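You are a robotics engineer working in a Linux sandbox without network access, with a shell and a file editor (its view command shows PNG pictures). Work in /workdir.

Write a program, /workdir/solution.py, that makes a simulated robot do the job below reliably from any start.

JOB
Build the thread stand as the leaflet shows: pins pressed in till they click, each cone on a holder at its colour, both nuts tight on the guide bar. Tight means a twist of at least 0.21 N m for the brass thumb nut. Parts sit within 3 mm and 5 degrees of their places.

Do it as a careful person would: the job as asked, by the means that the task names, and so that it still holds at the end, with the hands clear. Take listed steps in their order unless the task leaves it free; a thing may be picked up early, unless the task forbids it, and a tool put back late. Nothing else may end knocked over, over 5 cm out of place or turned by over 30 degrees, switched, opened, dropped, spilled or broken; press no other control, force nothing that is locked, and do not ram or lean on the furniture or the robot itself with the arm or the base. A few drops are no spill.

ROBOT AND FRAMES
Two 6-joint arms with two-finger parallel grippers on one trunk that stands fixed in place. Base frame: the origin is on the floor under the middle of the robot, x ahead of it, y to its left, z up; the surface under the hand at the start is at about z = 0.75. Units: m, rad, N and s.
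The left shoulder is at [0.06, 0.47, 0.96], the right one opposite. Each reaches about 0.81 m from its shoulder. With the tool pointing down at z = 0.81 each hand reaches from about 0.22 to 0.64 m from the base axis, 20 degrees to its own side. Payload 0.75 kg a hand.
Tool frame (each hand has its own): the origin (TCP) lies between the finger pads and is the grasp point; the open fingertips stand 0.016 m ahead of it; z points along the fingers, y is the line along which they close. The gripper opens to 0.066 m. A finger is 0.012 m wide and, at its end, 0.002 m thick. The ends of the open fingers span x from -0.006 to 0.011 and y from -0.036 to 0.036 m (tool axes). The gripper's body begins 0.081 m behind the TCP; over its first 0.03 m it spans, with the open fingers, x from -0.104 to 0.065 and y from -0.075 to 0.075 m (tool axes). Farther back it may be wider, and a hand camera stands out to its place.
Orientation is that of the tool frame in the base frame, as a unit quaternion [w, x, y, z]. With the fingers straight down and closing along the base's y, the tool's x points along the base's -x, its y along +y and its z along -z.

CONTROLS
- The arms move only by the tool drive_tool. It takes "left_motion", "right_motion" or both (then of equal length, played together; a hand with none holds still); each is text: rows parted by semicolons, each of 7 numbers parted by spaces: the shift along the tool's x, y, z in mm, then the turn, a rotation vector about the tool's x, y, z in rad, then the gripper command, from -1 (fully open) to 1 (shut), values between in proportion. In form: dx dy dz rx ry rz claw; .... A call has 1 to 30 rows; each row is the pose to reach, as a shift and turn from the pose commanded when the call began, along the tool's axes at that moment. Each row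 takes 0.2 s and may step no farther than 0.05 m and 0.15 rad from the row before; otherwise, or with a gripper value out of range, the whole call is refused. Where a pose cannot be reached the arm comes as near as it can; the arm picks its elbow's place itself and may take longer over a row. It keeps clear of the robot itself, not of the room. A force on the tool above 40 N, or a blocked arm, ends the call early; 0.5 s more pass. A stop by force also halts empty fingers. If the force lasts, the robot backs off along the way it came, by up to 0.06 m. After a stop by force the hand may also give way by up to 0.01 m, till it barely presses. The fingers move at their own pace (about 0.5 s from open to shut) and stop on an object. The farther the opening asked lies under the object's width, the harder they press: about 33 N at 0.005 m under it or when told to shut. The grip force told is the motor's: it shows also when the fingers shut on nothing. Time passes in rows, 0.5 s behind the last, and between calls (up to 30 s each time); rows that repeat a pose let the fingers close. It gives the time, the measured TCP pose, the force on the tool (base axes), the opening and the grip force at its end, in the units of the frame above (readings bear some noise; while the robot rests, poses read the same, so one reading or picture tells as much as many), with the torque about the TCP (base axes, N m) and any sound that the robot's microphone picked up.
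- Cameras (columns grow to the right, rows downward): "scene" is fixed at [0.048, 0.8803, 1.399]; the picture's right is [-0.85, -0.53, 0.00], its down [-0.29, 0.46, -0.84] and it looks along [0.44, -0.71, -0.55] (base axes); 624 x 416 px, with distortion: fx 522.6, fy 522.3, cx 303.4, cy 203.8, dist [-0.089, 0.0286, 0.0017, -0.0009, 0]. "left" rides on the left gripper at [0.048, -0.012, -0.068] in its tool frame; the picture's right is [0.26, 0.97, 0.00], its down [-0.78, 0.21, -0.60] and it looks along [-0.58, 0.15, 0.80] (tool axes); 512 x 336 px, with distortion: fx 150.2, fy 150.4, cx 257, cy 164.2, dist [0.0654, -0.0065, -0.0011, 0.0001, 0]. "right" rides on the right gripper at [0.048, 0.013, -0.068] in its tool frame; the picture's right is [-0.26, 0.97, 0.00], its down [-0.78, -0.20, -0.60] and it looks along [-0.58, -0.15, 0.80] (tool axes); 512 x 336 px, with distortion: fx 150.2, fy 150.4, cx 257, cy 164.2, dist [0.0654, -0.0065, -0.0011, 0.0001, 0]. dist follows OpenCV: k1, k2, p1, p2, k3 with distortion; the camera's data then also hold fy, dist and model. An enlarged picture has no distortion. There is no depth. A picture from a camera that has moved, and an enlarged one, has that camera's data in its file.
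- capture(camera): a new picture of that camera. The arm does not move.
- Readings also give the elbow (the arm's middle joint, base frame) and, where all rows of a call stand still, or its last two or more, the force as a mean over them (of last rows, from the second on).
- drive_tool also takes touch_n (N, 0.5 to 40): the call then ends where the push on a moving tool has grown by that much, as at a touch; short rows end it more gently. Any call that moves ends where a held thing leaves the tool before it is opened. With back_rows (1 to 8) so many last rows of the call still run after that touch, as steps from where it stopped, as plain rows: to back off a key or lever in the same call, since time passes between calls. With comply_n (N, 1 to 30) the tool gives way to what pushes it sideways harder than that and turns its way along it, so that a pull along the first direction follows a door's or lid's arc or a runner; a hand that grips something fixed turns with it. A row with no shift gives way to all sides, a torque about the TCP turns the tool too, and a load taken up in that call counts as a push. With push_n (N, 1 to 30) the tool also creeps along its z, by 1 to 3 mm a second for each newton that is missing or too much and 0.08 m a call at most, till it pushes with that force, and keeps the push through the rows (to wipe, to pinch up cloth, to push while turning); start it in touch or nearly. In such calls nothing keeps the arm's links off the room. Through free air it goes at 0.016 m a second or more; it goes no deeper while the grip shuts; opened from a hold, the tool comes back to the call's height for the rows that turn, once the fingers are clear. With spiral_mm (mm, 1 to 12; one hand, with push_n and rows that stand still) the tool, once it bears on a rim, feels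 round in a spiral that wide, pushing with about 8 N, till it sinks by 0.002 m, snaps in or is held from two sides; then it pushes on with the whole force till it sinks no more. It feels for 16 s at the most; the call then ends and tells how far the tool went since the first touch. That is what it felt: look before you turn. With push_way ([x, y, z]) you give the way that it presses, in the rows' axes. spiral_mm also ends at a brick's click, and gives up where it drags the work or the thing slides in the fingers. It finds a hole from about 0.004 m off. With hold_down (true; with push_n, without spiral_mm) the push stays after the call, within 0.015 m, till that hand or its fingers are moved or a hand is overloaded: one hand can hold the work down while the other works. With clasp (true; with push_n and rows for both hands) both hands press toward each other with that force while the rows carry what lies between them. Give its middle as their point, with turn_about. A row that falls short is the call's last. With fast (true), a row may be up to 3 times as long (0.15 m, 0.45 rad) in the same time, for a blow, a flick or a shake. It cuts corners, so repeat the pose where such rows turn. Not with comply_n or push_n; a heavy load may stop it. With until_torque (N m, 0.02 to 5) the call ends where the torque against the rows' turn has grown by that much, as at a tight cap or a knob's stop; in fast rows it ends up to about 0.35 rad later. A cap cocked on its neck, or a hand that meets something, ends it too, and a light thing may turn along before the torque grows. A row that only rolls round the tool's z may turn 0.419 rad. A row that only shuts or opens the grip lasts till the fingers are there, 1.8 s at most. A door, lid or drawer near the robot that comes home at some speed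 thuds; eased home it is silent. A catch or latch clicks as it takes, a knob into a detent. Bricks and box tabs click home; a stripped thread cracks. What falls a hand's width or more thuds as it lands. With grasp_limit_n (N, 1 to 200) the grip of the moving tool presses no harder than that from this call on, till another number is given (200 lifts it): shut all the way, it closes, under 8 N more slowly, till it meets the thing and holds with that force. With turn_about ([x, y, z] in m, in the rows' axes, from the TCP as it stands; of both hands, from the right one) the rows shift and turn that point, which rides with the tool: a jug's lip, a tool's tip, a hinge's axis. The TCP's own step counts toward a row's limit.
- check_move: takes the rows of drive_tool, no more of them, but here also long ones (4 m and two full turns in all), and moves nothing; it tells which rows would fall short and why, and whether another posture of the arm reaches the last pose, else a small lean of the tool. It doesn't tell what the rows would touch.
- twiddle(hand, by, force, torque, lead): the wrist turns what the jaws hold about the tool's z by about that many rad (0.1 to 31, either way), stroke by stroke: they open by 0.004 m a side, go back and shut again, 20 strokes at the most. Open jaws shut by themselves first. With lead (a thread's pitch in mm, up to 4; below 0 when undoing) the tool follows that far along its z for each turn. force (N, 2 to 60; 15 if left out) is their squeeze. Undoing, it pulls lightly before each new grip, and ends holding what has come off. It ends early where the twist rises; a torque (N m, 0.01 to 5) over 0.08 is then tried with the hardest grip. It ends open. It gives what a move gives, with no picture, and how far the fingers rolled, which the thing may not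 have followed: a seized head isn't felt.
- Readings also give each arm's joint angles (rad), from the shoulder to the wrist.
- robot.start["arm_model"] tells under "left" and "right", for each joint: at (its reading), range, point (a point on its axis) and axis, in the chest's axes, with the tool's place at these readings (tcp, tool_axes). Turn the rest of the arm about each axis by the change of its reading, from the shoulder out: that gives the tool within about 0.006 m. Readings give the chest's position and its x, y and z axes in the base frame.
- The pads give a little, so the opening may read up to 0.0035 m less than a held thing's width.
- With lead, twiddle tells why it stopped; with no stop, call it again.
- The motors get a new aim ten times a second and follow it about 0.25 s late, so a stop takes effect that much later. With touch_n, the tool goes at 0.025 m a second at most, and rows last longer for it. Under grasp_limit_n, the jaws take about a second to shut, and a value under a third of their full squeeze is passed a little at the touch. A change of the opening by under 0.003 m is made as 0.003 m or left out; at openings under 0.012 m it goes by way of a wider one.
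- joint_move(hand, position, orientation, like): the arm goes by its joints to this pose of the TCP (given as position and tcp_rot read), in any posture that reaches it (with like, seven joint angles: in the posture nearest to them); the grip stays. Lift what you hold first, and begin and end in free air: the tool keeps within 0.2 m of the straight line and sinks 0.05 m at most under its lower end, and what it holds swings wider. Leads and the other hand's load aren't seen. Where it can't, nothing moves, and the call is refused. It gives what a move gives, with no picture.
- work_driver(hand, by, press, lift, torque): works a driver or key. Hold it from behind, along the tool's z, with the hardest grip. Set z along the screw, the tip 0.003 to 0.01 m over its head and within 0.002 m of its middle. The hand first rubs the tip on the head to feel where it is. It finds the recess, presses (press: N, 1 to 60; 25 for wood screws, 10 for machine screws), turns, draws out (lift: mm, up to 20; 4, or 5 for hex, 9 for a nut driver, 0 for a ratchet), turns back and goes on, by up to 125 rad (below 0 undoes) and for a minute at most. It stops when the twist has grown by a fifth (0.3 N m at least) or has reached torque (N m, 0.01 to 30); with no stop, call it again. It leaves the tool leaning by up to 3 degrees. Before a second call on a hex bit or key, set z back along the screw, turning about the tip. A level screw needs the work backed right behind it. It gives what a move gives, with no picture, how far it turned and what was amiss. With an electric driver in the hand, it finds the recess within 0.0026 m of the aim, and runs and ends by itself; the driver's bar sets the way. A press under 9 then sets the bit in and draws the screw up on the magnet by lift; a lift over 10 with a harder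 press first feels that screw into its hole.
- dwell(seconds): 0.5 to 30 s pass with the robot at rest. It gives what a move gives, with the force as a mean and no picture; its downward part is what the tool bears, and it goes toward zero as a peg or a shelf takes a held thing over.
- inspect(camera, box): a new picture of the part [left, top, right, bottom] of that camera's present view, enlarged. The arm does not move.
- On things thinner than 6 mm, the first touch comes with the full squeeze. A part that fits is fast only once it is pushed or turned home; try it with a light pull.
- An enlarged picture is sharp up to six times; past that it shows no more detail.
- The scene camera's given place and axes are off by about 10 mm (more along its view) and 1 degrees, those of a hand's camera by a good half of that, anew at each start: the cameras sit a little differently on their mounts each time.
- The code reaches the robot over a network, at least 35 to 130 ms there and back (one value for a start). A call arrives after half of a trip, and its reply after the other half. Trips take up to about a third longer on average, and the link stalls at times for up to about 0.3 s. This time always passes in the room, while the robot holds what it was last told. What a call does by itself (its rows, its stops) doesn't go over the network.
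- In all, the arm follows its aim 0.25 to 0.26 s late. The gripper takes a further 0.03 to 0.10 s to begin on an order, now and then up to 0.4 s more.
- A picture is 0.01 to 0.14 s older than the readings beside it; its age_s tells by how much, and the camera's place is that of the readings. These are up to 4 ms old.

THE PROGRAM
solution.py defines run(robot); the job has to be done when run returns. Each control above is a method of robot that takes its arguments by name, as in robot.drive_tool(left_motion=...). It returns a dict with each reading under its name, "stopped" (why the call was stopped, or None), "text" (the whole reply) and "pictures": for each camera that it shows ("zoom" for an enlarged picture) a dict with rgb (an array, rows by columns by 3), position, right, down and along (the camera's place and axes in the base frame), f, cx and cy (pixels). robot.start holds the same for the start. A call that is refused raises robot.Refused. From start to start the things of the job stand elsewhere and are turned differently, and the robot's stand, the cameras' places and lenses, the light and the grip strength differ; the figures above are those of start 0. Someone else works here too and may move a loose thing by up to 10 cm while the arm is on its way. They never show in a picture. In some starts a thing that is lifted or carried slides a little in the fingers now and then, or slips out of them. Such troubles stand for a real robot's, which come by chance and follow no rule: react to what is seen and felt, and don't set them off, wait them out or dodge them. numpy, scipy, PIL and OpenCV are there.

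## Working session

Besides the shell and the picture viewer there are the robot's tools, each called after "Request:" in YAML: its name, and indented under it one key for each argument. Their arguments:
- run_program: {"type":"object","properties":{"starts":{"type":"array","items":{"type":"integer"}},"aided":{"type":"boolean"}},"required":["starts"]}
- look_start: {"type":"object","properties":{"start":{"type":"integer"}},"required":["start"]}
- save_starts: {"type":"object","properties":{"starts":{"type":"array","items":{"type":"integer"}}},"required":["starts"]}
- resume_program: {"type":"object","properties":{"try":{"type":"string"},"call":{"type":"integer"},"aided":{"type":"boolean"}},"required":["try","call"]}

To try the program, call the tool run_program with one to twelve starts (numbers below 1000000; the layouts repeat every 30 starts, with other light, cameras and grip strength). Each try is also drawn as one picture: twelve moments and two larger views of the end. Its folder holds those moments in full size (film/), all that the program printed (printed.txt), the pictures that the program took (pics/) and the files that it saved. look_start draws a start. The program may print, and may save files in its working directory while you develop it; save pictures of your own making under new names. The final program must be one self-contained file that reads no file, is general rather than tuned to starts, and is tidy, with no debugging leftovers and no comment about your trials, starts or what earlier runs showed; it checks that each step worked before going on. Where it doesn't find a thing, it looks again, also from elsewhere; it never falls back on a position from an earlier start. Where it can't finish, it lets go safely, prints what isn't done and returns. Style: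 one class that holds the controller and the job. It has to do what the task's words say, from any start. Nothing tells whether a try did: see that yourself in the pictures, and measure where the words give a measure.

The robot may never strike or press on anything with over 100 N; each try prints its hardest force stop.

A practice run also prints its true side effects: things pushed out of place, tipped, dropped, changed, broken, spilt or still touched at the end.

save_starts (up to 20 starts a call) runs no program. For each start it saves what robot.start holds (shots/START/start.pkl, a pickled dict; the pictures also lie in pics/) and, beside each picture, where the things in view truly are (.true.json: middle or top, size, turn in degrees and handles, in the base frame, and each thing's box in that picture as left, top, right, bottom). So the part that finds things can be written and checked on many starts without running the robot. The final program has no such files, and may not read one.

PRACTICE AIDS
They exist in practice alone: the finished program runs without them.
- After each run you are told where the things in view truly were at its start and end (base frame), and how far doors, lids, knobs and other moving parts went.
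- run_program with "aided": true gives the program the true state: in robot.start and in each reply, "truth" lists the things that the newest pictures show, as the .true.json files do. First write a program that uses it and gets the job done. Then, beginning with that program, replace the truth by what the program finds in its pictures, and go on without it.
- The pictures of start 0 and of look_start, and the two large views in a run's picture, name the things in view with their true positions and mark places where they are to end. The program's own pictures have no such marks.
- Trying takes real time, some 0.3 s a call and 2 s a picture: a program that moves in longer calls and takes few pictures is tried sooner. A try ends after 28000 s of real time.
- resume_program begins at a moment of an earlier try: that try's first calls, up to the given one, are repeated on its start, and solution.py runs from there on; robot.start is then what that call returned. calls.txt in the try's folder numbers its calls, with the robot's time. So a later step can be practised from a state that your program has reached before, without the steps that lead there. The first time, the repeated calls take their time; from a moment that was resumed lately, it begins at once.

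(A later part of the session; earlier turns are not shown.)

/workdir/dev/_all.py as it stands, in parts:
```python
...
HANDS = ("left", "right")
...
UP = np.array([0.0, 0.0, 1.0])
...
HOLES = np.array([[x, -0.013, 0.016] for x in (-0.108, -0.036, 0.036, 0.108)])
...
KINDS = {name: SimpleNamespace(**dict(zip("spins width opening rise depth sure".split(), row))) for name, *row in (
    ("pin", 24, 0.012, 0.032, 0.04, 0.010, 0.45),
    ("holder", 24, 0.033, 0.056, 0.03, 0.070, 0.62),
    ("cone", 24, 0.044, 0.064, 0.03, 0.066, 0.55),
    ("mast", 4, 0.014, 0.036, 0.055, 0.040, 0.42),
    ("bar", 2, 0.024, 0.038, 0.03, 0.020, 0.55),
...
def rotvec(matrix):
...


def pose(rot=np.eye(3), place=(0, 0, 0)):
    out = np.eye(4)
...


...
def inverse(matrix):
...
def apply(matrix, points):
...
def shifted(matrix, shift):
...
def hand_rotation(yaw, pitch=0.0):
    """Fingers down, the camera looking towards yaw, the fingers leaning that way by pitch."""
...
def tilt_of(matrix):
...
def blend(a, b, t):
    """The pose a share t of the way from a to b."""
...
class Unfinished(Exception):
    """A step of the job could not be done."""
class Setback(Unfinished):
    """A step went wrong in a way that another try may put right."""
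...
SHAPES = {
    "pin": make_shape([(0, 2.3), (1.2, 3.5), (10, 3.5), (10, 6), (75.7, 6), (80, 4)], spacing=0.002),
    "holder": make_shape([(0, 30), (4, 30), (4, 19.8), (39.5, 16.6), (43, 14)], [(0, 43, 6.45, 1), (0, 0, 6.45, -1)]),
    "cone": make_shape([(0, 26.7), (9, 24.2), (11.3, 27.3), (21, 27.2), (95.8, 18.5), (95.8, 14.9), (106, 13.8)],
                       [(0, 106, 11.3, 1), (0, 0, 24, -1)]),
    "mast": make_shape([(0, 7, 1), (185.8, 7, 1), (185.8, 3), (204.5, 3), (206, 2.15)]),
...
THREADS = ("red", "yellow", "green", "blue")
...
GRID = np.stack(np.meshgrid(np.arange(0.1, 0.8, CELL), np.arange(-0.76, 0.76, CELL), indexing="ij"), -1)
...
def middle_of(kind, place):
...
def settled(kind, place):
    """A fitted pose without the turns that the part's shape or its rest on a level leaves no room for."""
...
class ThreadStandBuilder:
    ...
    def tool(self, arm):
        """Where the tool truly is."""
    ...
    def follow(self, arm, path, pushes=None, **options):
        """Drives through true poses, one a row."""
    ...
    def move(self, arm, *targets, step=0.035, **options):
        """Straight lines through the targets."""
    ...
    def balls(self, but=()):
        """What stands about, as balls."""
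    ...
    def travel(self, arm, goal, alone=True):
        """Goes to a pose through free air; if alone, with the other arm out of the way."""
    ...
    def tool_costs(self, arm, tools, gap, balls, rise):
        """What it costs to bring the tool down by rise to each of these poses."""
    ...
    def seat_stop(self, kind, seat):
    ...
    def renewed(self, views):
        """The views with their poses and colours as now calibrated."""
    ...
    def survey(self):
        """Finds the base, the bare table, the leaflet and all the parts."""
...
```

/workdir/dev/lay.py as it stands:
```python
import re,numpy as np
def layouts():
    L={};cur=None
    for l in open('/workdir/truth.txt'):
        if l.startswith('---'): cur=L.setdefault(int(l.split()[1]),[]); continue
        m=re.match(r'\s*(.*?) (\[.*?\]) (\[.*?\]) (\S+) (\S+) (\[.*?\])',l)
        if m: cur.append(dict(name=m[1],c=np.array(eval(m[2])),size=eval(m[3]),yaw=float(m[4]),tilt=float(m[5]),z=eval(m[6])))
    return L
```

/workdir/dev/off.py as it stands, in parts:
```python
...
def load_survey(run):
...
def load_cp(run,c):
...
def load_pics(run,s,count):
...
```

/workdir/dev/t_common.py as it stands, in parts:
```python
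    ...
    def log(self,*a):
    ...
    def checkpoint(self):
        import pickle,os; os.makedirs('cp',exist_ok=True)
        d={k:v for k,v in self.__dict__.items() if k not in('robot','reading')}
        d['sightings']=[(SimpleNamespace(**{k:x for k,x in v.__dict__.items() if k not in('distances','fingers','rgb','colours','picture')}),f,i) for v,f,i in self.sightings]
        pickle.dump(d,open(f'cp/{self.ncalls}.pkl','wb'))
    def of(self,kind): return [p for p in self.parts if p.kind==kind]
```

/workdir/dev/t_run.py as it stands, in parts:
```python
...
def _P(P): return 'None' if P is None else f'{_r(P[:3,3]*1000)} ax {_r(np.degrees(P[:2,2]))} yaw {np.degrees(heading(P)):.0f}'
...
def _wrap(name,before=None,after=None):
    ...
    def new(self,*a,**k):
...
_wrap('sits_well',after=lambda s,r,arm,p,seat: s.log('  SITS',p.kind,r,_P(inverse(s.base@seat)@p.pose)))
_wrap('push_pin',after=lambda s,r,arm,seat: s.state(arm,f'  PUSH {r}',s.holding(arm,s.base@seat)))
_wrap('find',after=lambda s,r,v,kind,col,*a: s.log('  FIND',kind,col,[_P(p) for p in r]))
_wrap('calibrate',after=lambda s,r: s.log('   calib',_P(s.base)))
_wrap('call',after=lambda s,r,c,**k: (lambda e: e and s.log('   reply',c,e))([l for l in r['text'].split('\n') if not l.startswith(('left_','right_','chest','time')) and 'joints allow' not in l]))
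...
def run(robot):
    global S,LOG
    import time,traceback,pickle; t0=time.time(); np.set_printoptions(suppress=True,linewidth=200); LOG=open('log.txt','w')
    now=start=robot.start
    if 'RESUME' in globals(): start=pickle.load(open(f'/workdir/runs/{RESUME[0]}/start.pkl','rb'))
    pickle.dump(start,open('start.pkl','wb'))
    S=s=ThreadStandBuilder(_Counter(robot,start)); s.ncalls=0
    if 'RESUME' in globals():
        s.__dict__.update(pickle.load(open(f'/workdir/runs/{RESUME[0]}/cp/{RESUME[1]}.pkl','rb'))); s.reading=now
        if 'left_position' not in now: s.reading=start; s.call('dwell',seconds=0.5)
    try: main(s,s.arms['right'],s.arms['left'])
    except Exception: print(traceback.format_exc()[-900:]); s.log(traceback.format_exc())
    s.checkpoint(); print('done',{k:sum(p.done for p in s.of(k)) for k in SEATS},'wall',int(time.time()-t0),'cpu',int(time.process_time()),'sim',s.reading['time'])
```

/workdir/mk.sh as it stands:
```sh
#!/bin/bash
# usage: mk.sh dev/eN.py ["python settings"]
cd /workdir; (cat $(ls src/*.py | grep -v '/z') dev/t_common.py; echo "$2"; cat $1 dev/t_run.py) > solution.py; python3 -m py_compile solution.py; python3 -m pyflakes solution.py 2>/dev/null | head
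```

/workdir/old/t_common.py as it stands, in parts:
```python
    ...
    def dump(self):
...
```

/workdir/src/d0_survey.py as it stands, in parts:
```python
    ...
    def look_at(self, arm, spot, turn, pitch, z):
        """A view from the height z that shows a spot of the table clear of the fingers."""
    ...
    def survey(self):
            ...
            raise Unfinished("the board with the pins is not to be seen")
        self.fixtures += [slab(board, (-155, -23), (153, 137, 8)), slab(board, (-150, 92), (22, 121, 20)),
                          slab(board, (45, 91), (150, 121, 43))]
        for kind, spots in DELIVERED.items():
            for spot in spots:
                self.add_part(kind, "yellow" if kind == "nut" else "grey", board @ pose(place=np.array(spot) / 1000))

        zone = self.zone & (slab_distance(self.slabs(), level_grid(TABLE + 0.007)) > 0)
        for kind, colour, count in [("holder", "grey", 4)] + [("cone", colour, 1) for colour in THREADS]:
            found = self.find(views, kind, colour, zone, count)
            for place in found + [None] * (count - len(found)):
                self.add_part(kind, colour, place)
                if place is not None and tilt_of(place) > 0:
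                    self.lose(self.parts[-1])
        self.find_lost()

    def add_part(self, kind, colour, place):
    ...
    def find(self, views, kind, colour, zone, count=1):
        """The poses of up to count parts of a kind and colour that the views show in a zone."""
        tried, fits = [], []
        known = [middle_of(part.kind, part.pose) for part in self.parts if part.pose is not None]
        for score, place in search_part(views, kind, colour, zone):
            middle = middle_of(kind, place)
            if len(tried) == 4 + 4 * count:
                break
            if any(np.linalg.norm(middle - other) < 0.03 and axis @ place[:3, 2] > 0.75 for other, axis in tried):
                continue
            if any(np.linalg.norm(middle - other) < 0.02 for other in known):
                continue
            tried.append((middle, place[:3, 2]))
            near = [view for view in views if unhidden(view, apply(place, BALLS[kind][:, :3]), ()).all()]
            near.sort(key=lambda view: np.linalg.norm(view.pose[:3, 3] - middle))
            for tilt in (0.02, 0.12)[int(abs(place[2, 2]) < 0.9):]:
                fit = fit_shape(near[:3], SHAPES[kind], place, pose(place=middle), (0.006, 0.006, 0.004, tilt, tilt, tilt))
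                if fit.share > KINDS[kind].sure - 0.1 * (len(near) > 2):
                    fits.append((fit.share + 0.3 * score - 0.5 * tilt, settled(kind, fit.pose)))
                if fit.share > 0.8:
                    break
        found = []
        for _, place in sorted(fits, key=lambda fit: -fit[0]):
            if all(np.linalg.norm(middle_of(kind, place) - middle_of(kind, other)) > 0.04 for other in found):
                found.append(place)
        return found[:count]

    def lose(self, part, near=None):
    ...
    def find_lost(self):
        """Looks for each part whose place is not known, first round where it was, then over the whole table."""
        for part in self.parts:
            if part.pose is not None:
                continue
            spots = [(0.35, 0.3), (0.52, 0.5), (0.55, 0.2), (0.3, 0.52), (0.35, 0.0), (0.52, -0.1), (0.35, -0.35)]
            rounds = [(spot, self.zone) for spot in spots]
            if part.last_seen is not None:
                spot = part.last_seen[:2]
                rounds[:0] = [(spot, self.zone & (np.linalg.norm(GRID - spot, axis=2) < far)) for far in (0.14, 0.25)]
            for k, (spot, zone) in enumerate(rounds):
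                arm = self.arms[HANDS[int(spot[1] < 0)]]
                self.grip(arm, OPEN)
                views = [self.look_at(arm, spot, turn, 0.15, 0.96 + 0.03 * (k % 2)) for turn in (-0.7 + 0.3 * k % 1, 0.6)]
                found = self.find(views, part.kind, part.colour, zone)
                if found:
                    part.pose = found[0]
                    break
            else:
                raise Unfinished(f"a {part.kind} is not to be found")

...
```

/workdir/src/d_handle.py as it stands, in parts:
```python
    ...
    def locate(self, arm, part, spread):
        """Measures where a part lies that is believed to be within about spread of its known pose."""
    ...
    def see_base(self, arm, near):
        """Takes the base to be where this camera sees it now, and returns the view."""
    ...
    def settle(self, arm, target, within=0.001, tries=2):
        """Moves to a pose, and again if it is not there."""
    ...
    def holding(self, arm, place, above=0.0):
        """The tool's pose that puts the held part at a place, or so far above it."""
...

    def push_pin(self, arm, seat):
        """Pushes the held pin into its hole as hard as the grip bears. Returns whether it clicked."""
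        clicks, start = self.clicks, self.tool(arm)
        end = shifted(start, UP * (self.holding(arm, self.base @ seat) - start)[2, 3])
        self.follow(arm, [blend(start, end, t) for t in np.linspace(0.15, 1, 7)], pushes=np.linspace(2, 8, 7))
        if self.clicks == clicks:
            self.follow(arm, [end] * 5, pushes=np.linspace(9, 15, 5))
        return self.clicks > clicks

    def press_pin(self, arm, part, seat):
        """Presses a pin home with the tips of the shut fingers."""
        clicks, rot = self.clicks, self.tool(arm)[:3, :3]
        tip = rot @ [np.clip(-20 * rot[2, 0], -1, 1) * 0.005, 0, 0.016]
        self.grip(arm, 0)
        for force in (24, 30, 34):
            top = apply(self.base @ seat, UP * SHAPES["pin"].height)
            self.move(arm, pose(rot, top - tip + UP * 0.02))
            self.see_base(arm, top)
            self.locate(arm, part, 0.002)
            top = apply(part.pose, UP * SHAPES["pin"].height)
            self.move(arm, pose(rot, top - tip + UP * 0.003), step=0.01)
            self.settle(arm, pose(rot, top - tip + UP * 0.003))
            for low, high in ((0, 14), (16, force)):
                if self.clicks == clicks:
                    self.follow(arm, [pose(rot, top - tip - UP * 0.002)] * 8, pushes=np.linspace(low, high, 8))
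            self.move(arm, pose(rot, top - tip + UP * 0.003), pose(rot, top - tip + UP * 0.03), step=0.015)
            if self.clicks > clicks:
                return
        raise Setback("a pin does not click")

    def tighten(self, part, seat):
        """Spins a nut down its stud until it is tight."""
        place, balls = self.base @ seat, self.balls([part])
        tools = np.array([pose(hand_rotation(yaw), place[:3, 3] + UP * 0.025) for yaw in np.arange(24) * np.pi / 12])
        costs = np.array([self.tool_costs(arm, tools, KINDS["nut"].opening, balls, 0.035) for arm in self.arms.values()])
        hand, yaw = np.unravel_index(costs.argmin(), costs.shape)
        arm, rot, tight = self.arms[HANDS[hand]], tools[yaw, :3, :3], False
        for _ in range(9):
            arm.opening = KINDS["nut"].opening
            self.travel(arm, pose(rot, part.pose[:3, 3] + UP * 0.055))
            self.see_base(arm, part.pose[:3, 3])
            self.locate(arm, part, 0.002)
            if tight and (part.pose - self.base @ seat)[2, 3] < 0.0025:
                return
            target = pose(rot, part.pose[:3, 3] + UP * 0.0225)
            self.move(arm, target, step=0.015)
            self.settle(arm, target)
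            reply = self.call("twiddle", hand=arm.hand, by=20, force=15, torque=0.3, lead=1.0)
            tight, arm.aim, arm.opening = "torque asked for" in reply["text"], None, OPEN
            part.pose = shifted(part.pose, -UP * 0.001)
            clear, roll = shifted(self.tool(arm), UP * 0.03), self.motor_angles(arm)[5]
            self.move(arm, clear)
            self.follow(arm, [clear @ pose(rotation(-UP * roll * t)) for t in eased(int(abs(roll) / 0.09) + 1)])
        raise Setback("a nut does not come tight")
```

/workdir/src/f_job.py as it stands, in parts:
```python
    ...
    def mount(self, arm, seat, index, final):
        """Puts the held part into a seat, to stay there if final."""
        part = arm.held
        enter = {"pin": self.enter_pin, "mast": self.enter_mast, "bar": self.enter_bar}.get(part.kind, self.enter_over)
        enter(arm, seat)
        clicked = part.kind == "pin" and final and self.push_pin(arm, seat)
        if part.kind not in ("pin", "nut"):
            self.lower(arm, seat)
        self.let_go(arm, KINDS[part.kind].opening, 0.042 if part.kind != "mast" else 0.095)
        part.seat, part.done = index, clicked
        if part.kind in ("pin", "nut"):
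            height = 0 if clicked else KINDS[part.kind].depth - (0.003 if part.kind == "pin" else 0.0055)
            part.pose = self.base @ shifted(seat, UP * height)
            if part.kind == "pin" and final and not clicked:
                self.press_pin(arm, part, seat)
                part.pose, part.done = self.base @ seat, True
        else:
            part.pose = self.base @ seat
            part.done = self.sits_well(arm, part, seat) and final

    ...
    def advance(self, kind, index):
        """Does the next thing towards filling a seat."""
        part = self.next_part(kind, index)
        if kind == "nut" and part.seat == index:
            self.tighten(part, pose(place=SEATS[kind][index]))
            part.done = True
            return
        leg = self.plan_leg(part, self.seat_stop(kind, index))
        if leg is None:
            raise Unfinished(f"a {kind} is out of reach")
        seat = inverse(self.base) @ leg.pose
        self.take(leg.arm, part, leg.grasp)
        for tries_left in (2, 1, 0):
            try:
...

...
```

```bash
cd /workdir; cat > dev/o3.py <<'E'
from off import *
import off,time
from lay import layouts
L=layouts(); _f=off.fit_shape
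def fs(views,shape,guess,frame,spread,*a,**k):
    f=_f(views,shape,guess,frame,spread,*a,**k); kind=[k for k in SHAPES if SHAPES[k] is shape][0]; m=middle_of(kind,f.pose)
    t=min((t for t in L[n] if t['name'].endswith(kind)),key=lambda t:np.linalg.norm(t['c']-m))
    if f.share>0.4: print(' ',kind,len(views),spread[3],f'sh {f.share:.2f} n {f.count:.0f} tilt {np.degrees(tilt_of(f.pose)):.0f}/{t["tilt"]:.0f} d {np.linalg.norm(t["c"]-m)*1000:.0f}',np.round(m,2))
    return f
off.fit_shape=fs
for n in map(int,sys.argv[1:]):
    if n==18: s=load_cp('/workdir/runs/037_start18',33); V=load_pics('/workdir/runs/037_start18',s,16)
    else: s,V=load_survey(f'/workdir/runs/035_start{n}'); V=s.renewed(V) if hasattr(V[0],'picture') else V
    s.parts=[]; s.fixtures=[]; s.look_round=lambda:V; s.find_lost=lambda:0; print('start',n); s.survey()
E
cd dev; (python3 o3.py 18 3 > /tmp/a &  python3 o3.py 0 11 > /tmp/b; wait); cat /tmp/a /tmp/b
```

```text
start 18
  holder 3 0.12 sh 0.57 n 67 tilt 118/0 d 623 [ 0.44 -0.45  0.78]
  holder 3 0.12 sh 0.54 n 66 tilt 110/0 d 620 [ 0.44 -0.45  0.78]
  holder 3 0.02 sh 0.86 n 184 tilt 0/0 d 3 [0.51 0.17 0.78]
  holder 3 0.12 sh 0.60 n 65 tilt 116/0 d 581 [ 0.45 -0.41  0.77]
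  holder 3 0.02 sh 0.94 n 170 tilt 0/0 d 3 [0.32 0.17 0.78]
  holder 3 0.02 sh 0.92 n 172 tilt 0/0 d 3 [0.4  0.17 0.78]
  holder 3 0.12 sh 0.54 n 73 tilt 125/0 d 7 [0.31 0.17 0.78]
  holder 3 0.12 sh 0.50 n 59 tilt 120/0 d 541 [ 0.46 -0.37  0.78]
  holder 3 0.12 sh 0.60 n 71 tilt 111/0 d 631 [ 0.44 -0.46  0.77]
  holder 3 0.12 sh 0.63 n 88 tilt 99/0 d 2 [0.32 0.17 0.78]
  holder 3 0.12 sh 0.54 n 61 tilt 113/0 d 545 [ 0.46 -0.37  0.78]
  holder 2 0.12 sh 0.60 n 63 tilt 113/0 d 6 [0.24 0.18 0.77]
  holder 3 0.12 sh 0.54 n 54 tilt 113/0 d 7 [0.4  0.17 0.77]
  holder 3 0.12 sh 0.54 n 70 tilt 120/0 d 8 [0.4  0.18 0.77]
  holder 3 0.02 sh 0.54 n 74 tilt 180/0 d 21 [0.32 0.16 0.77]
  holder 3 0.12 sh 0.51 n 69 tilt 164/0 d 16 [0.32 0.16 0.77]
  holder 3 0.12 sh 0.50 n 58 tilt 104/0 d 580 [ 0.45 -0.41  0.77]
  holder 3 0.12 sh 0.54 n 85 tilt 117/0 d 8 [0.52 0.16 0.77]
  holder 3 0.02 sh 0.49 n 78 tilt 180/0 d 15 [0.52 0.15 0.77]
  holder 3 0.12 sh 0.58 n 93 tilt 165/0 d 15 [0.51 0.16 0.77]
  holder 3 0.02 sh 0.55 n 77 tilt 179/0 d 16 [0.39 0.16 0.77]
  holder 3 0.12 sh 0.58 n 73 tilt 164/0 d 15 [0.4  0.16 0.77]
  holder 3 0.12 sh 0.56 n 91 tilt 110/0 d 5 [0.52 0.17 0.77]
  cone 3 0.02 sh 0.86 n 155 tilt 1/0 d 2 [0.35 0.27 0.81]
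  cone 3 0.12 sh 0.44 n 77 tilt 46/0 d 6 [0.35 0.27 0.8 ]
  cone 3 0.12 sh 0.47 n 96 tilt 92/0 d 40 [0.35 0.28 0.78]
  cone 3 0.12 sh 0.44 n 91 tilt 101/0 d 39 [0.36 0.29 0.78]
  cone 3 0.12 sh 0.58 n 93 tilt 42/0 d 6 [0.35 0.27 0.81]
  cone 3 0.12 sh 0.42 n 88 tilt 53/0 d 35 [0.33 0.24 0.81]
  cone 3 0.12 sh 0.55 n 95 tilt 95/0 d 41 [0.34 0.25 0.77]
  cone 2 0.02 sh 0.89 n 141 tilt 0/0 d 1 [0.24 0.26 0.81]
  cone 3 0.12 sh 0.54 n 88 tilt 105/0 d 39 [0.24 0.29 0.78]
  cone 3 0.12 sh 0.59 n 104 tilt 22/0 d 23 [0.24 0.29 0.81]
  cone 2 0.12 sh 0.57 n 85 tilt 42/0 d 2 [0.24 0.27 0.81]
  cone 2 0.12 sh 0.46 n 74 tilt 94/0 d 36 [0.24 0.28 0.78]
  cone 2 0.12 sh 0.50 n 80 tilt 87/0 d 56 [0.24 0.31 0.77]
  cone 2 0.12 sh 0.45 n 72 tilt 72/0 d 54 [0.24 0.21 0.8 ]
  cone 3 0.02 sh 0.55 n 88 tilt 1/12 d 5 [0.52 0.32 0.81]
  cone 3 0.12 sh 0.81 n 132 tilt 12/12 d 3 [0.51 0.32 0.81]
  cone 3 0.12 sh 0.64 n 104 tilt 35/12 d 2 [0.51 0.32 0.81]
  cone 3 0.12 sh 0.41 n 74 tilt 57/12 d 18 [0.5  0.32 0.81]
  cone 3 0.12 sh 0.47 n 68 tilt 95/12 d 38 [0.51 0.33 0.77]
  cone 3 0.12 sh 0.46 n 81 tilt 46/12 d 30 [0.5 0.3 0.8]
  cone 3 0.12 sh 0.47 n 79 tilt 30/12 d 15 [0.5  0.33 0.81]
  cone 3 0.12 sh 0.53 n 72 tilt 105/12 d 33 [0.53 0.31 0.78]
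  cone 3 0.12 sh 0.60 n 96 tilt 45/0 d 43 [0.24 0.41 0.81]
  cone 3 0.12 sh 0.59 n 99 tilt 37/0 d 20 [0.24 0.38 0.81]
  cone 3 0.12 sh 0.53 n 91 tilt 78/0 d 76 [0.24 0.44 0.78]
  cone 3 0.12 sh 0.45 n 68 tilt 89/0 d 65 [0.24 0.43 0.78]
  cone 3 0.12 sh 0.51 n 72 tilt 95/0 d 90 [0.24 0.45 0.77]
  cone 3 0.12 sh 0.45 n 82 tilt 54/0 d 16 [0.24 0.38 0.8 ]
  cone 3 0.12 sh 0.50 n 85 tilt 105/0 d 69 [0.24 0.43 0.78]
  cone 3 0.12 sh 0.46 n 76 tilt 92/0 d 52 [0.24 0.42 0.78]
start 3
  holder 3 0.12 sh 0.54 n 42 tilt 105/0 d 566 [ 0.56 -0.39  0.77]
  holder 3 0.12 sh 0.58 n 60 tilt 112/0 d 569 [ 0.57 -0.39  0.78]
  holder 3 0.12 sh 0.56 n 67 tilt 112/0 d 636 [ 0.54 -0.46  0.77]
  holder 3 0.12 sh 0.50 n 59 tilt 110/0 d 612 [ 0.54 -0.44  0.77]
  holder 3 0.12 sh 0.46 n 50 tilt 101/0 d 662 [ 0.53 -0.49  0.78]
  holder 3 0.12 sh 0.56 n 57 tilt 106/0 d 751 [ 0.51 -0.58  0.78]
  holder 3 0.02 sh 0.90 n 156 tilt 0/0 d 4 [0.5  0.17 0.78]
  holder 3 0.02 sh 0.95 n 178 tilt 0/0 d 4 [0.42 0.17 0.78]
  holder 3 0.12 sh 0.50 n 58 tilt 117/0 d 14 [0.43 0.18 0.77]
  holder 3 0.12 sh 0.51 n 60 tilt 103/0 d 10 [0.5  0.17 0.78]
  holder 3 0.12 sh 0.43 n 50 tilt 100/0 d 9 [0.42 0.17 0.78]
  holder 3 0.12 sh 0.55 n 72 tilt 108/0 d 5 [0.42 0.17 0.78]
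  holder 3 0.12 sh 0.41 n 48 tilt 107/0 d 6 [0.5  0.17 0.78]
  holder 3 0.12 sh 0.50 n 63 tilt 118/0 d 19 [0.51 0.16 0.78]
  holder 3 0.12 sh 0.49 n 57 tilt 104/0 d 8 [0.43 0.17 0.78]
  holder 3 0.12 sh 0.42 n 54 tilt 126/0 d 8 [0.49 0.18 0.78]
  holder 3 0.12 sh 0.59 n 67 tilt 111/0 d 573 [ 0.56 -0.4   0.78]
  holder 3 0.12 sh 0.48 n 67 tilt 115/0 d 13 [0.51 0.16 0.77]
  holder 3 0.12 sh 0.59 n 78 tilt 124/0 d 9 [0.34 0.18 0.77]
  holder 3 0.02 sh 0.94 n 179 tilt 0/0 d 3 [0.34 0.17 0.78]
  cone 3 0.02 sh 0.81 n 165 tilt 0/0 d 3 [0.5  0.26 0.81]
  cone 3 0.12 sh 0.43 n 89 tilt 53/0 d 31 [0.48 0.24 0.8 ]
  cone 3 0.12 sh 0.44 n 78 tilt 34/0 d 14 [0.51 0.27 0.8 ]
  cone 3 0.12 sh 0.44 n 96 tilt 85/0 d 43 [0.53 0.28 0.78]
  cone 3 0.12 sh 0.54 n 103 tilt 42/0 d 16 [0.51 0.26 0.8 ]
  cone 3 0.02 sh 0.78 n 155 tilt 0/0 d 4 [0.34 0.26 0.81]
  cone 3 0.12 sh 0.77 n 154 tilt 1/0 d 4 [0.34 0.26 0.81]
  cone 3 0.12 sh 0.42 n 85 tilt 52/0 d 25 [0.34 0.24 0.8 ]
  cone 3 0.12 sh 0.46 n 82 tilt 98/0 d 40 [0.34 0.29 0.78]
  cone 3 0.12 sh 0.40 n 80 tilt 100/0 d 43 [0.35 0.29 0.78]
  cone 3 0.12 sh 0.49 n 102 tilt 54/0 d 11 [0.35 0.27 0.81]
  cone 3 0.12 sh 0.43 n 82 tilt 90/0 d 31 [0.34 0.26 0.78]
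  cone 3 0.12 sh 0.89 n 161 tilt 51/53 d 3 [0.68 0.26 0.8 ]
  cone 3 0.02 sh 0.48 n 79 tilt 0/53 d 13 [0.68 0.26 0.81]
  cone 3 0.12 sh 0.52 n 88 tilt 11/53 d 6 [0.68 0.26 0.81]
  cone 3 0.12 sh 0.53 n 66 tilt 46/53 d 19 [0.68 0.24 0.81]
  cone 3 0.12 sh 0.44 n 86 tilt 48/53 d 27 [0.7  0.25 0.81]
  cone 3 0.12 sh 0.49 n 111 tilt 83/53 d 33 [0.68 0.27 0.77]
  cone 3 0.12 sh 0.41 n 58 tilt 52/53 d 27 [0.65 0.26 0.81]
  cone 3 0.12 sh 0.49 n 90 tilt 93/53 d 26 [0.67 0.26 0.78]
  cone 3 0.02 sh 0.73 n 136 tilt 1/0 d 4 [0.44 0.38 0.81]
  cone 3 0.12 sh 0.74 n 137 tilt 1/0 d 5 [0.44 0.38 0.81]
  cone 3 0.12 sh 0.46 n 78 tilt 44/0 d 22 [0.42 0.38 0.81]
  cone 3 0.12 sh 0.40 n 64 tilt 92/0 d 31 [0.45 0.4  0.78]
  cone 3 0.12 sh 0.45 n 87 tilt 108/0 d 31 [0.44 0.37 0.77]
  cone 3 0.12 sh 0.44 n 86 tilt 48/0 d 25 [0.43 0.36 0.81]
  cone 2 0.12 sh 0.45 n 65 tilt 54/0 d 159 [0.24 0.39 0.81]
  cone 3 0.12 sh 0.46 n 72 tilt 99/0 d 24 [0.45 0.39 0.78]
start 0
  holder 3 0.12 sh 0.63 n 83 tilt 118/0 d 531 [ 0.56 -0.23  0.77]
  holder 3 0.12 sh 0.58 n 89 tilt 108/0 d 565 [ 0.55 -0.27  0.78]
  holder 3 0.12 sh 0.62 n 81 tilt 110/0 d 533 [ 0.55 -0.24  0.77]
  holder 3 0.12 sh 0.53 n 44 tilt 112/0 d 604 [ 0.56 -0.31  0.78]
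  holder 3 0.12 sh 0.64 n 67 tilt 105/0 d 689 [ 0.53 -0.39  0.77]
  holder 3 0.12 sh 0.55 n 60 tilt 109/0 d 569 [ 0.54 -0.27  0.78]
  holder 3 0.12 sh 0.61 n 70 tilt 114/0 d 696 [ 0.53 -0.4   0.78]
  holder 3 0.02 sh 0.89 n 148 tilt 0/0 d 3 [0.51 0.32 0.78]
  holder 2 0.02 sh 0.89 n 100 tilt 0/0 d 2 [0.35 0.32 0.78]
  holder 3 0.02 sh 0.88 n 128 tilt 0/0 d 2 [0.6  0.3  0.78]
  holder 3 0.12 sh 0.51 n 42 tilt 109/0 d 606 [ 0.54 -0.31  0.78]
  holder 3 0.12 sh 0.52 n 53 tilt 116/0 d 7 [0.59 0.29 0.78]
  holder 3 0.12 sh 0.52 n 68 tilt 116/0 d 5 [0.51 0.32 0.78]
  holder 3 0.02 sh 0.93 n 148 tilt 0/0 d 2 [0.43 0.32 0.78]
  holder 3 0.12 sh 0.49 n 58 tilt 110/0 d 3 [0.6  0.3  0.78]
  holder 3 0.12 sh 0.54 n 60 tilt 114/0 d 8 [0.43 0.32 0.77]
  holder 3 0.12 sh 0.61 n 73 tilt 114/0 d 736 [ 0.53 -0.44  0.78]
  holder 3 0.02 sh 0.48 n 61 tilt 180/0 d 16 [0.5  0.33 0.77]
  holder 3 0.12 sh 0.46 n 56 tilt 163/0 d 8 [0.51 0.32 0.78]
  holder 3 0.12 sh 0.57 n 68 tilt 130/0 d 11 [0.51 0.31 0.77]
  holder 3 0.12 sh 0.49 n 44 tilt 99/0 d 636 [ 0.53 -0.34  0.77]
  cone 3 0.02 sh 0.71 n 146 tilt 0/0 d 4 [0.51 0.41 0.81]
  cone 3 0.12 sh 0.71 n 144 tilt 1/0 d 3 [0.51 0.41 0.81]
  cone 3 0.12 sh 0.50 n 103 tilt 45/0 d 24 [0.52 0.43 0.8 ]
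  cone 3 0.12 sh 0.41 n 67 tilt 99/0 d 41 [0.52 0.43 0.78]
  cone 3 0.12 sh 0.51 n 118 tilt 44/0 d 22 [0.5  0.39 0.8 ]
  cone 3 0.12 sh 0.45 n 85 tilt 87/0 d 46 [0.52 0.44 0.78]
  cone 3 0.12 sh 0.50 n 97 tilt 94/0 d 35 [0.51 0.41 0.78]
  cone 3 0.02 sh 0.82 n 179 tilt 0/0 d 3 [0.35 0.41 0.81]
  cone 3 0.12 sh 0.45 n 97 tilt 41/0 d 4 [0.35 0.41 0.81]
  cone 3 0.12 sh 0.40 n 85 tilt 55/0 d 35 [0.36 0.37 0.81]
  cone 2 0.12 sh 0.43 n 63 tilt 45/0 d 18 [0.34 0.4  0.8 ]
  cone 3 0.12 sh 0.50 n 97 tilt 63/96 d 43 [0.56 0.52 0.8 ]
  cone 3 0.12 sh 0.53 n 85 tilt 45/96 d 42 [0.56 0.52 0.81]
  cone 3 0.12 sh 0.48 n 94 tilt 24/96 d 47 [0.56 0.51 0.8 ]
  cone 3 0.12 sh 0.46 n 58 tilt 99/96 d 15 [0.57 0.55 0.78]
  cone 3 0.12 sh 0.77 n 112 tilt 95/96 d 2 [0.58 0.54 0.77]
  cone 3 0.12 sh 0.51 n 107 tilt 107/96 d 13 [0.57 0.54 0.78]
  cone 3 0.12 sh 0.46 n 84 tilt 57/96 d 53 [0.56 0.5  0.8 ]
  cone 3 0.02 sh 0.84 n 154 tilt 0/0 d 2 [0.5  0.51 0.8 ]
  cone 3 0.12 sh 0.50 n 84 tilt 58/0 d 10 [0.5  0.51 0.81]
  cone 3 0.12 sh 0.54 n 60 tilt 99/0 d 26 [0.51 0.52 0.78]
  cone 3 0.12 sh 0.46 n 73 tilt 89/0 d 22 [0.51 0.52 0.78]
  cone 3 0.12 sh 0.49 n 76 tilt 55/0 d 38 [0.47 0.49 0.8 ]
  cone 3 0.12 sh 0.50 n 73 tilt 100/0 d 41 [0.53 0.53 0.78]
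  cone 3 0.12 sh 0.46 n 63 tilt 98/0 d 32 [0.5  0.53 0.78]
  cone 2 0.12 sh 0.58 n 44 tilt 47/0 d 9 [0.51 0.52 0.81]
start 11
  holder 3 0.12 sh 0.54 n 63 tilt 113/0 d 527 [ 0.51 -0.17  0.78]
  holder 3 0.12 sh 0.56 n 79 tilt 111/0 d 545 [ 0.51 -0.19  0.78]
  holder 3 0.12 sh 0.60 n 80 tilt 108/0 d 573 [ 0.5  -0.21  0.78]
  holder 3 0.02 sh 0.91 n 136 tilt 0/0 d 6 [0.36 0.36 0.78]
  holder 3 0.12 sh 0.50 n 58 tilt 116/0 d 11 [0.36 0.36 0.78]
  holder 3 0.12 sh 0.54 n 57 tilt 127/0 d 16 [0.36 0.35 0.77]
  holder 3 0.02 sh 0.92 n 122 tilt 0/0 d 7 [0.52 0.36 0.78]
  holder 3 0.12 sh 0.56 n 74 tilt 98/0 d 10 [0.35 0.35 0.77]
  holder 3 0.12 sh 0.58 n 62 tilt 117/0 d 10 [0.36 0.36 0.78]
  holder 3 0.12 sh 0.46 n 44 tilt 110/0 d 19 [0.36 0.35 0.77]
  holder 3 0.02 sh 0.52 n 62 tilt 180/0 d 10 [0.35 0.35 0.78]
  holder 3 0.12 sh 0.57 n 63 tilt 159/0 d 17 [0.36 0.35 0.77]
  holder 3 0.02 sh 0.94 n 170 tilt 0/0 d 6 [0.44 0.36 0.78]
  holder 3 0.12 sh 0.49 n 61 tilt 110/0 d 7 [0.44 0.36 0.77]
  holder 3 0.12 sh 0.56 n 65 tilt 113/0 d 10 [0.44 0.36 0.78]
  holder 3 0.12 sh 0.48 n 57 tilt 105/0 d 9 [0.44 0.36 0.77]
  holder 3 0.12 sh 0.56 n 79 tilt 106/0 d 9 [0.28 0.36 0.77]
  holder 3 0.12 sh 0.53 n 67 tilt 107/0 d 12 [0.28 0.36 0.77]
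  holder 3 0.12 sh 0.62 n 60 tilt 123/0 d 10 [0.52 0.35 0.78]
  holder 3 0.12 sh 0.51 n 63 tilt 126/0 d 12 [0.44 0.36 0.77]
  holder 3 0.02 sh 0.89 n 147 tilt 0/0 d 6 [0.28 0.36 0.78]
  cone 3 0.02 sh 0.88 n 137 tilt 0/0 d 9 [0.46 0.57 0.81]
  cone 3 0.12 sh 0.44 n 90 tilt 40/0 d 24 [0.44 0.55 0.81]
  cone 3 0.12 sh 0.55 n 82 tilt 106/0 d 29 [0.47 0.58 0.78]
  cone 3 0.12 sh 0.49 n 91 tilt 103/0 d 44 [0.48 0.59 0.78]
  cone 3 0.12 sh 0.58 n 96 tilt 46/0 d 8 [0.45 0.57 0.81]
  cone 3 0.12 sh 0.43 n 85 tilt 99/0 d 39 [0.46 0.6  0.78]
  cone 3 0.12 sh 0.48 n 86 tilt 106/0 d 31 [0.45 0.59 0.78]
  cone 3 0.02 sh 0.86 n 184 tilt 0/0 d 9 [0.28 0.45 0.81]
  cone 3 0.12 sh 0.42 n 86 tilt 34/0 d 9 [0.28 0.44 0.81]
  cone 3 0.12 sh 0.50 n 117 tilt 46/0 d 9 [0.28 0.45 0.81]
  cone 3 0.12 sh 0.50 n 109 tilt 88/0 d 43 [0.28 0.47 0.77]
  cone 3 0.12 sh 0.51 n 95 tilt 99/0 d 36 [0.28 0.46 0.78]
  cone 3 0.12 sh 0.54 n 111 tilt 36/0 d 21 [0.28 0.47 0.8 ]
  cone 3 0.12 sh 0.47 n 110 tilt 58/0 d 35 [0.27 0.42 0.81]
  cone 3 0.02 sh 0.83 n 143 tilt 0/0 d 10 [0.55 0.54 0.8 ]
  cone 3 0.12 sh 0.47 n 83 tilt 45/0 d 15 [0.54 0.53 0.81]
  cone 3 0.12 sh 0.54 n 82 tilt 94/0 d 36 [0.57 0.55 0.78]
  cone 3 0.12 sh 0.47 n 86 tilt 100/0 d 28 [0.55 0.54 0.78]
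  cone 3 0.12 sh 0.47 n 80 tilt 49/0 d 12 [0.56 0.54 0.8 ]
  cone 3 0.12 sh 0.41 n 71 tilt 37/0 d 14 [0.53 0.54 0.8 ]
  cone 3 0.12 sh 0.54 n 87 tilt 42/0 d 39 [0.58 0.56 0.81]
  cone 2 0.12 sh 0.44 n 58 tilt 59/0 d 17 [0.31 0.55 0.81]
  cone 2 0.02 sh 0.79 n 104 tilt 1/0 d 9 [0.33 0.57 0.81]
  cone 2 0.12 sh 0.80 n 106 tilt 1/0 d 9 [0.33 0.57 0.81]
  cone 3 0.12 sh 0.48 n 79 tilt 90/0 d 40 [0.34 0.6  0.78]
  cone 2 0.12 sh 0.49 n 57 tilt 93/0 d 40 [0.34 0.59 0.78]
  cone 2 0.12 sh 0.48 n 65 tilt 29/0 d 24 [0.33 0.59 0.81]
  cone 2 0.12 sh 0.61 n 83 tilt 54/0 d 8 [0.32 0.57 0.8 ]
  cone 2 0.12 sh 0.53 n 60 tilt 50/0 d 22 [0.32 0.55 0.81]
  cone 2 0.12 sh 0.58 n 67 tilt 93/0 d 33 [0.32 0.55 0.77]
```

```bash
cd /workdir; cat > dev/ed.py <<'E'
def sub(f,a,b):
    f='/workdir/src/'+f; s=open(f).read(); assert s.count(a)==1,(f,a,s.count(a)); open(f,'w').write(s.replace(a,b))
def func(f,name,new):
    """replace a method by name"""
    import re
    f='/workdir/src/'+f; s=open(f).read(); m=re.search(r'^( *)def '+name+r'\(.*?(?=^\1(?:def |@|# ---)|^\S|\Z)',s,re.S|re.M); assert m,name
    old=m.group(0); tail=old[len(old.rstrip('\n')):]
    open(f,'w').write(s[:m.start()]+new.strip('\n')+tail+s[m.end():])
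E
cd dev; python3 - <<'E'
from ed import *
f='d0_survey.py'
sub(f,'''                if fit.share > KINDS[kind].sure - 0.1 * (len(near) > 2):
''','''                if fit.share > 0.68:
''')
sub(f,'''        for kind, colour, count in [("holder", "grey", 4)] + [("cone", colour, 1) for colour in THREADS]:
            found = self.find(views, kind, colour, zone, count)
            for place in found + [None] * (count - len(found)):
                self.add_part(kind, colour, place)
                if place is not None and tilt_of(place) > 0:
                    self.lose(self.parts[-1])
''','''        by_cones = np.zeros_like(zone)
        for colour in THREADS:
            found = self.find(views, "cone", colour, zone)
            self.add_part("cone", colour, found[0] if found else None)
            for place in found:
                by_cones |= np.linalg.norm(GRID - place[:2, 3], axis=2) < 0.27
        found = self.find(views, "holder", "grey", zone & by_cones, len(HOLES))
        for place in found + [None] * (len(HOLES) - len(found)):
            self.add_part("holder", "grey", place)
''')
sub(f,'''            if len(tried) == 4 + 4 * count:
                break
''','''            if len(tried) == 4 + 4 * count or len(found) == count:
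                break
''')
sub(f,'''        tried, fits = [], []
''','''        tried, found, fits = [], [], []
''')
sub(f,'''                if fit.share > 0.8:
                    break
        found = []
        for _, place in sorted(fits, key=lambda fit: -fit[0]):
            if all(np.linalg.norm(middle_of(kind, place) - middle_of(kind, other)) > 0.04 for other in found):
''','''                if fit.share > 0.8:
                    found.append(settled(kind, fit.pose))
                    known.append(middle_of(kind, fit.pose))
                    break
        for _, place in sorted(fits, key=lambda fit: -fit[0]):
            if all(np.linalg.norm(middle_of(kind, place) - middle_of(kind, other)) > 0.04 for other in found):
''')
sub(f,'''            if any(np.linalg.norm(middle - other) < 0.02 for other in known):''','''            if any(np.linalg.norm(middle - other) < 0.025 for other in known):''')
sub(f,'''views = [self.look_at(arm, spot, turn, 0.15, 0.96 + 0.03 * (k % 2)) for turn in (-0.7 + 0.3 * k % 1, 0.6)]''',
'''views = [self.look_at(arm, spot, turn + 0.3 * (k % 3), 0.1, 0.98 + 0.03 * (k % 2)) for turn in (1.0, -1.0)]''')
f='d_handle.py'
func(f,'push_pin','''
    def push_pin(self, arm, seat):
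        """Pushes the held pin into its hole as hard as the grip bears. Returns whether it clicked."""
        clicks, start = self.clicks, self.tool(arm)
        end = shifted(start, UP * (self.holding(arm, self.base @ seat) - start)[2, 3])
        self.follow(arm, [blend(start, end, min(t / 6, 1)) for t in range(1, 10)], pushes=np.linspace(2, 14, 9))
        return self.clicks > clicks
''')
func(f,'press_pin','''
    def upright_hand(self, part, spot, gap, leans):
        """The arm and the turn of its hand that best bring the fingers down on a spot of a part."""
        turns = list(product(np.arange(24) * np.pi / 12, np.radians(leans)))
        tools, costs = np.array([pose(hand_rotation(*turn), spot) for turn in turns]), []
        for arm in self.arms.values():
            change = [np.linalg.norm(rotvec(inverse(self.tool(arm)) @ tool)) for tool in tools]
            costs.append(self.tool_costs(arm, tools, gap, self.balls([part]), 0.035) + 0.3 * np.array(change)
                         + (np.array(turns)[:, 1] / 0.2) ** 2 + arm.parked)
        hand, turn = np.unravel_index(np.argmin(costs), np.shape(costs))
        if np.isinf(costs[hand][turn]):
            raise Unfinished(f"a {part.kind} is out of reach")
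        return self.arms[HANDS[hand]], tools[turn, :3, :3]

    def press_pin(self, part):
        """Presses a pin home with the tips of the shut fingers."""
        height = UP * SHAPES["pin"].height
        arm, rot = self.upright_hand(part, apply(part.pose, height) + UP * 0.016, 0, (0, 10, 20, 30))
        tip = rot @ [np.clip(-20 * rot[2, 0], -1, 1) * 0.005, 0, 0.016]
        clicks, arm.opening, far = self.clicks, 0, arm.parked
        self.travel(arm, pose(rot, apply(part.pose, height) - tip + UP * 0.022))
        if far:
            self.see_base(arm, part.pose[:3, 3])
        self.locate(arm, part, 0.003)
        touch = pose(rot, apply(part.pose, height) - tip)
        self.move(arm, shifted(touch, UP * 0.004), step=0.01)
        self.settle(arm, shifted(touch, UP * 0.004), 0.0015)
        for low, high in ((0, 22), (24, 34)):
            if self.clicks == clicks:
                self.follow(arm, [shifted(touch, -UP * 0.003)] * 7, pushes=np.linspace(low, high, 7))
        self.move(arm, shifted(touch, UP * 0.003), shifted(touch, UP * 0.03), step=0.015)
        part.done = self.clicks > clicks
        if part.done:
            part.pose = self.seat_stop("pin", part.seat).pose
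''')
sub(f,'''        place, balls = self.base @ seat, self.balls([part])
        tools = np.array([pose(hand_rotation(yaw), place[:3, 3] + UP * 0.025) for yaw in np.arange(24) * np.pi / 12])
        costs = np.array([self.tool_costs(arm, tools, KINDS["nut"].opening, balls, 0.035) for arm in self.arms.values()])
        hand, yaw = np.unravel_index(costs.argmin(), costs.shape)
        arm, rot, tight = self.arms[HANDS[hand]], tools[yaw, :3, :3], False
''','''        arm, rot = self.upright_hand(part, apply(self.base @ seat, UP * 0.025), KINDS["nut"].opening, (0,))
        tight = False
''')
f='f_job.py'
sub(f,'''            height = 0 if clicked else KINDS[part.kind].depth - (0.003 if part.kind == "pin" else 0.0055)
            part.pose = self.base @ shifted(seat, UP * height)
            if part.kind == "pin" and final and not clicked:
                self.press_pin(arm, part, seat)
                part.pose, part.done = self.base @ seat, True
''','''            part.pose = self.base @ shifted(seat, UP * (0 if clicked else 0.006))
''')
sub(f,'''        if kind == "nut" and part.seat == index:
''','''        if kind == "pin" and part.seat == index:
            return self.press_pin(part)
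        if kind == "nut" and part.seat == index:
''')
sub(f,'''        if leg is None:
            raise Unfinished(f"a {kind} is out of reach")
''','''        if leg is None:
            if kind in ("holder", "cone") and part.seat is None:
                self.lose(part)
            raise Setback(f"a {kind} is out of reach")
''')
E
cd ..; python3 - <<'E'
s=open('/workdir/dev/t_run.py').read()
s=s.replace('''    if 'RESUME' in globals(): start=''','''    global RESUME
    if now['time']>0.5:
        import glob
        for f in sorted(glob.glob('/workdir/runs/*/cp/index')):
            for l in open(f):
                c,t,*p=map(float,l.split())
                if abs(t-now['time'])<0.3 and np.abs(np.r_[now['left_position'],now['right_position']]-p).max()<0.003: RESUME=(f.split('/')[3],int(c))
        print('resume',RESUME)
    if 'RESUME' in globals(): start=''')
open('/workdir/dev/t_run.py','w').write(s)
s=open('/workdir/dev/t_common.py').read()
s=s.replace('''        pickle.dump(d,open(f'cp/{self.ncalls}.pkl','wb'))
''','''        pickle.dump(d,open(f'cp/{self.ncalls}.pkl','wb'))
        print(self.ncalls,self.reading['time'],*self.reading['left_position'],*self.reading['right_position'],file=open('cp/index','a'),flush=True)
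''')
s=s.replace('''_wrap('calibrate',''','''_wrap('lose',before=lambda s,p,*a: s.log('  LOSE',p.kind,p.colour,_P(p.pose)))
_wrap('calibrate',''')
open('/workdir/dev/t_common.py','w').write(s)
E
sed -n 349,353p runs/037_start18/calls.txt; sed -n 33p runs/037_start18/calls.txt; ./mk.sh dev/full.py
```

```text
349 471.0 s drive_tool
350 472.3 s drive_tool
351 473.7 s drive_tool
352 473.7 s capture
353 473.8 s inspect
33 61.8 s capture
```

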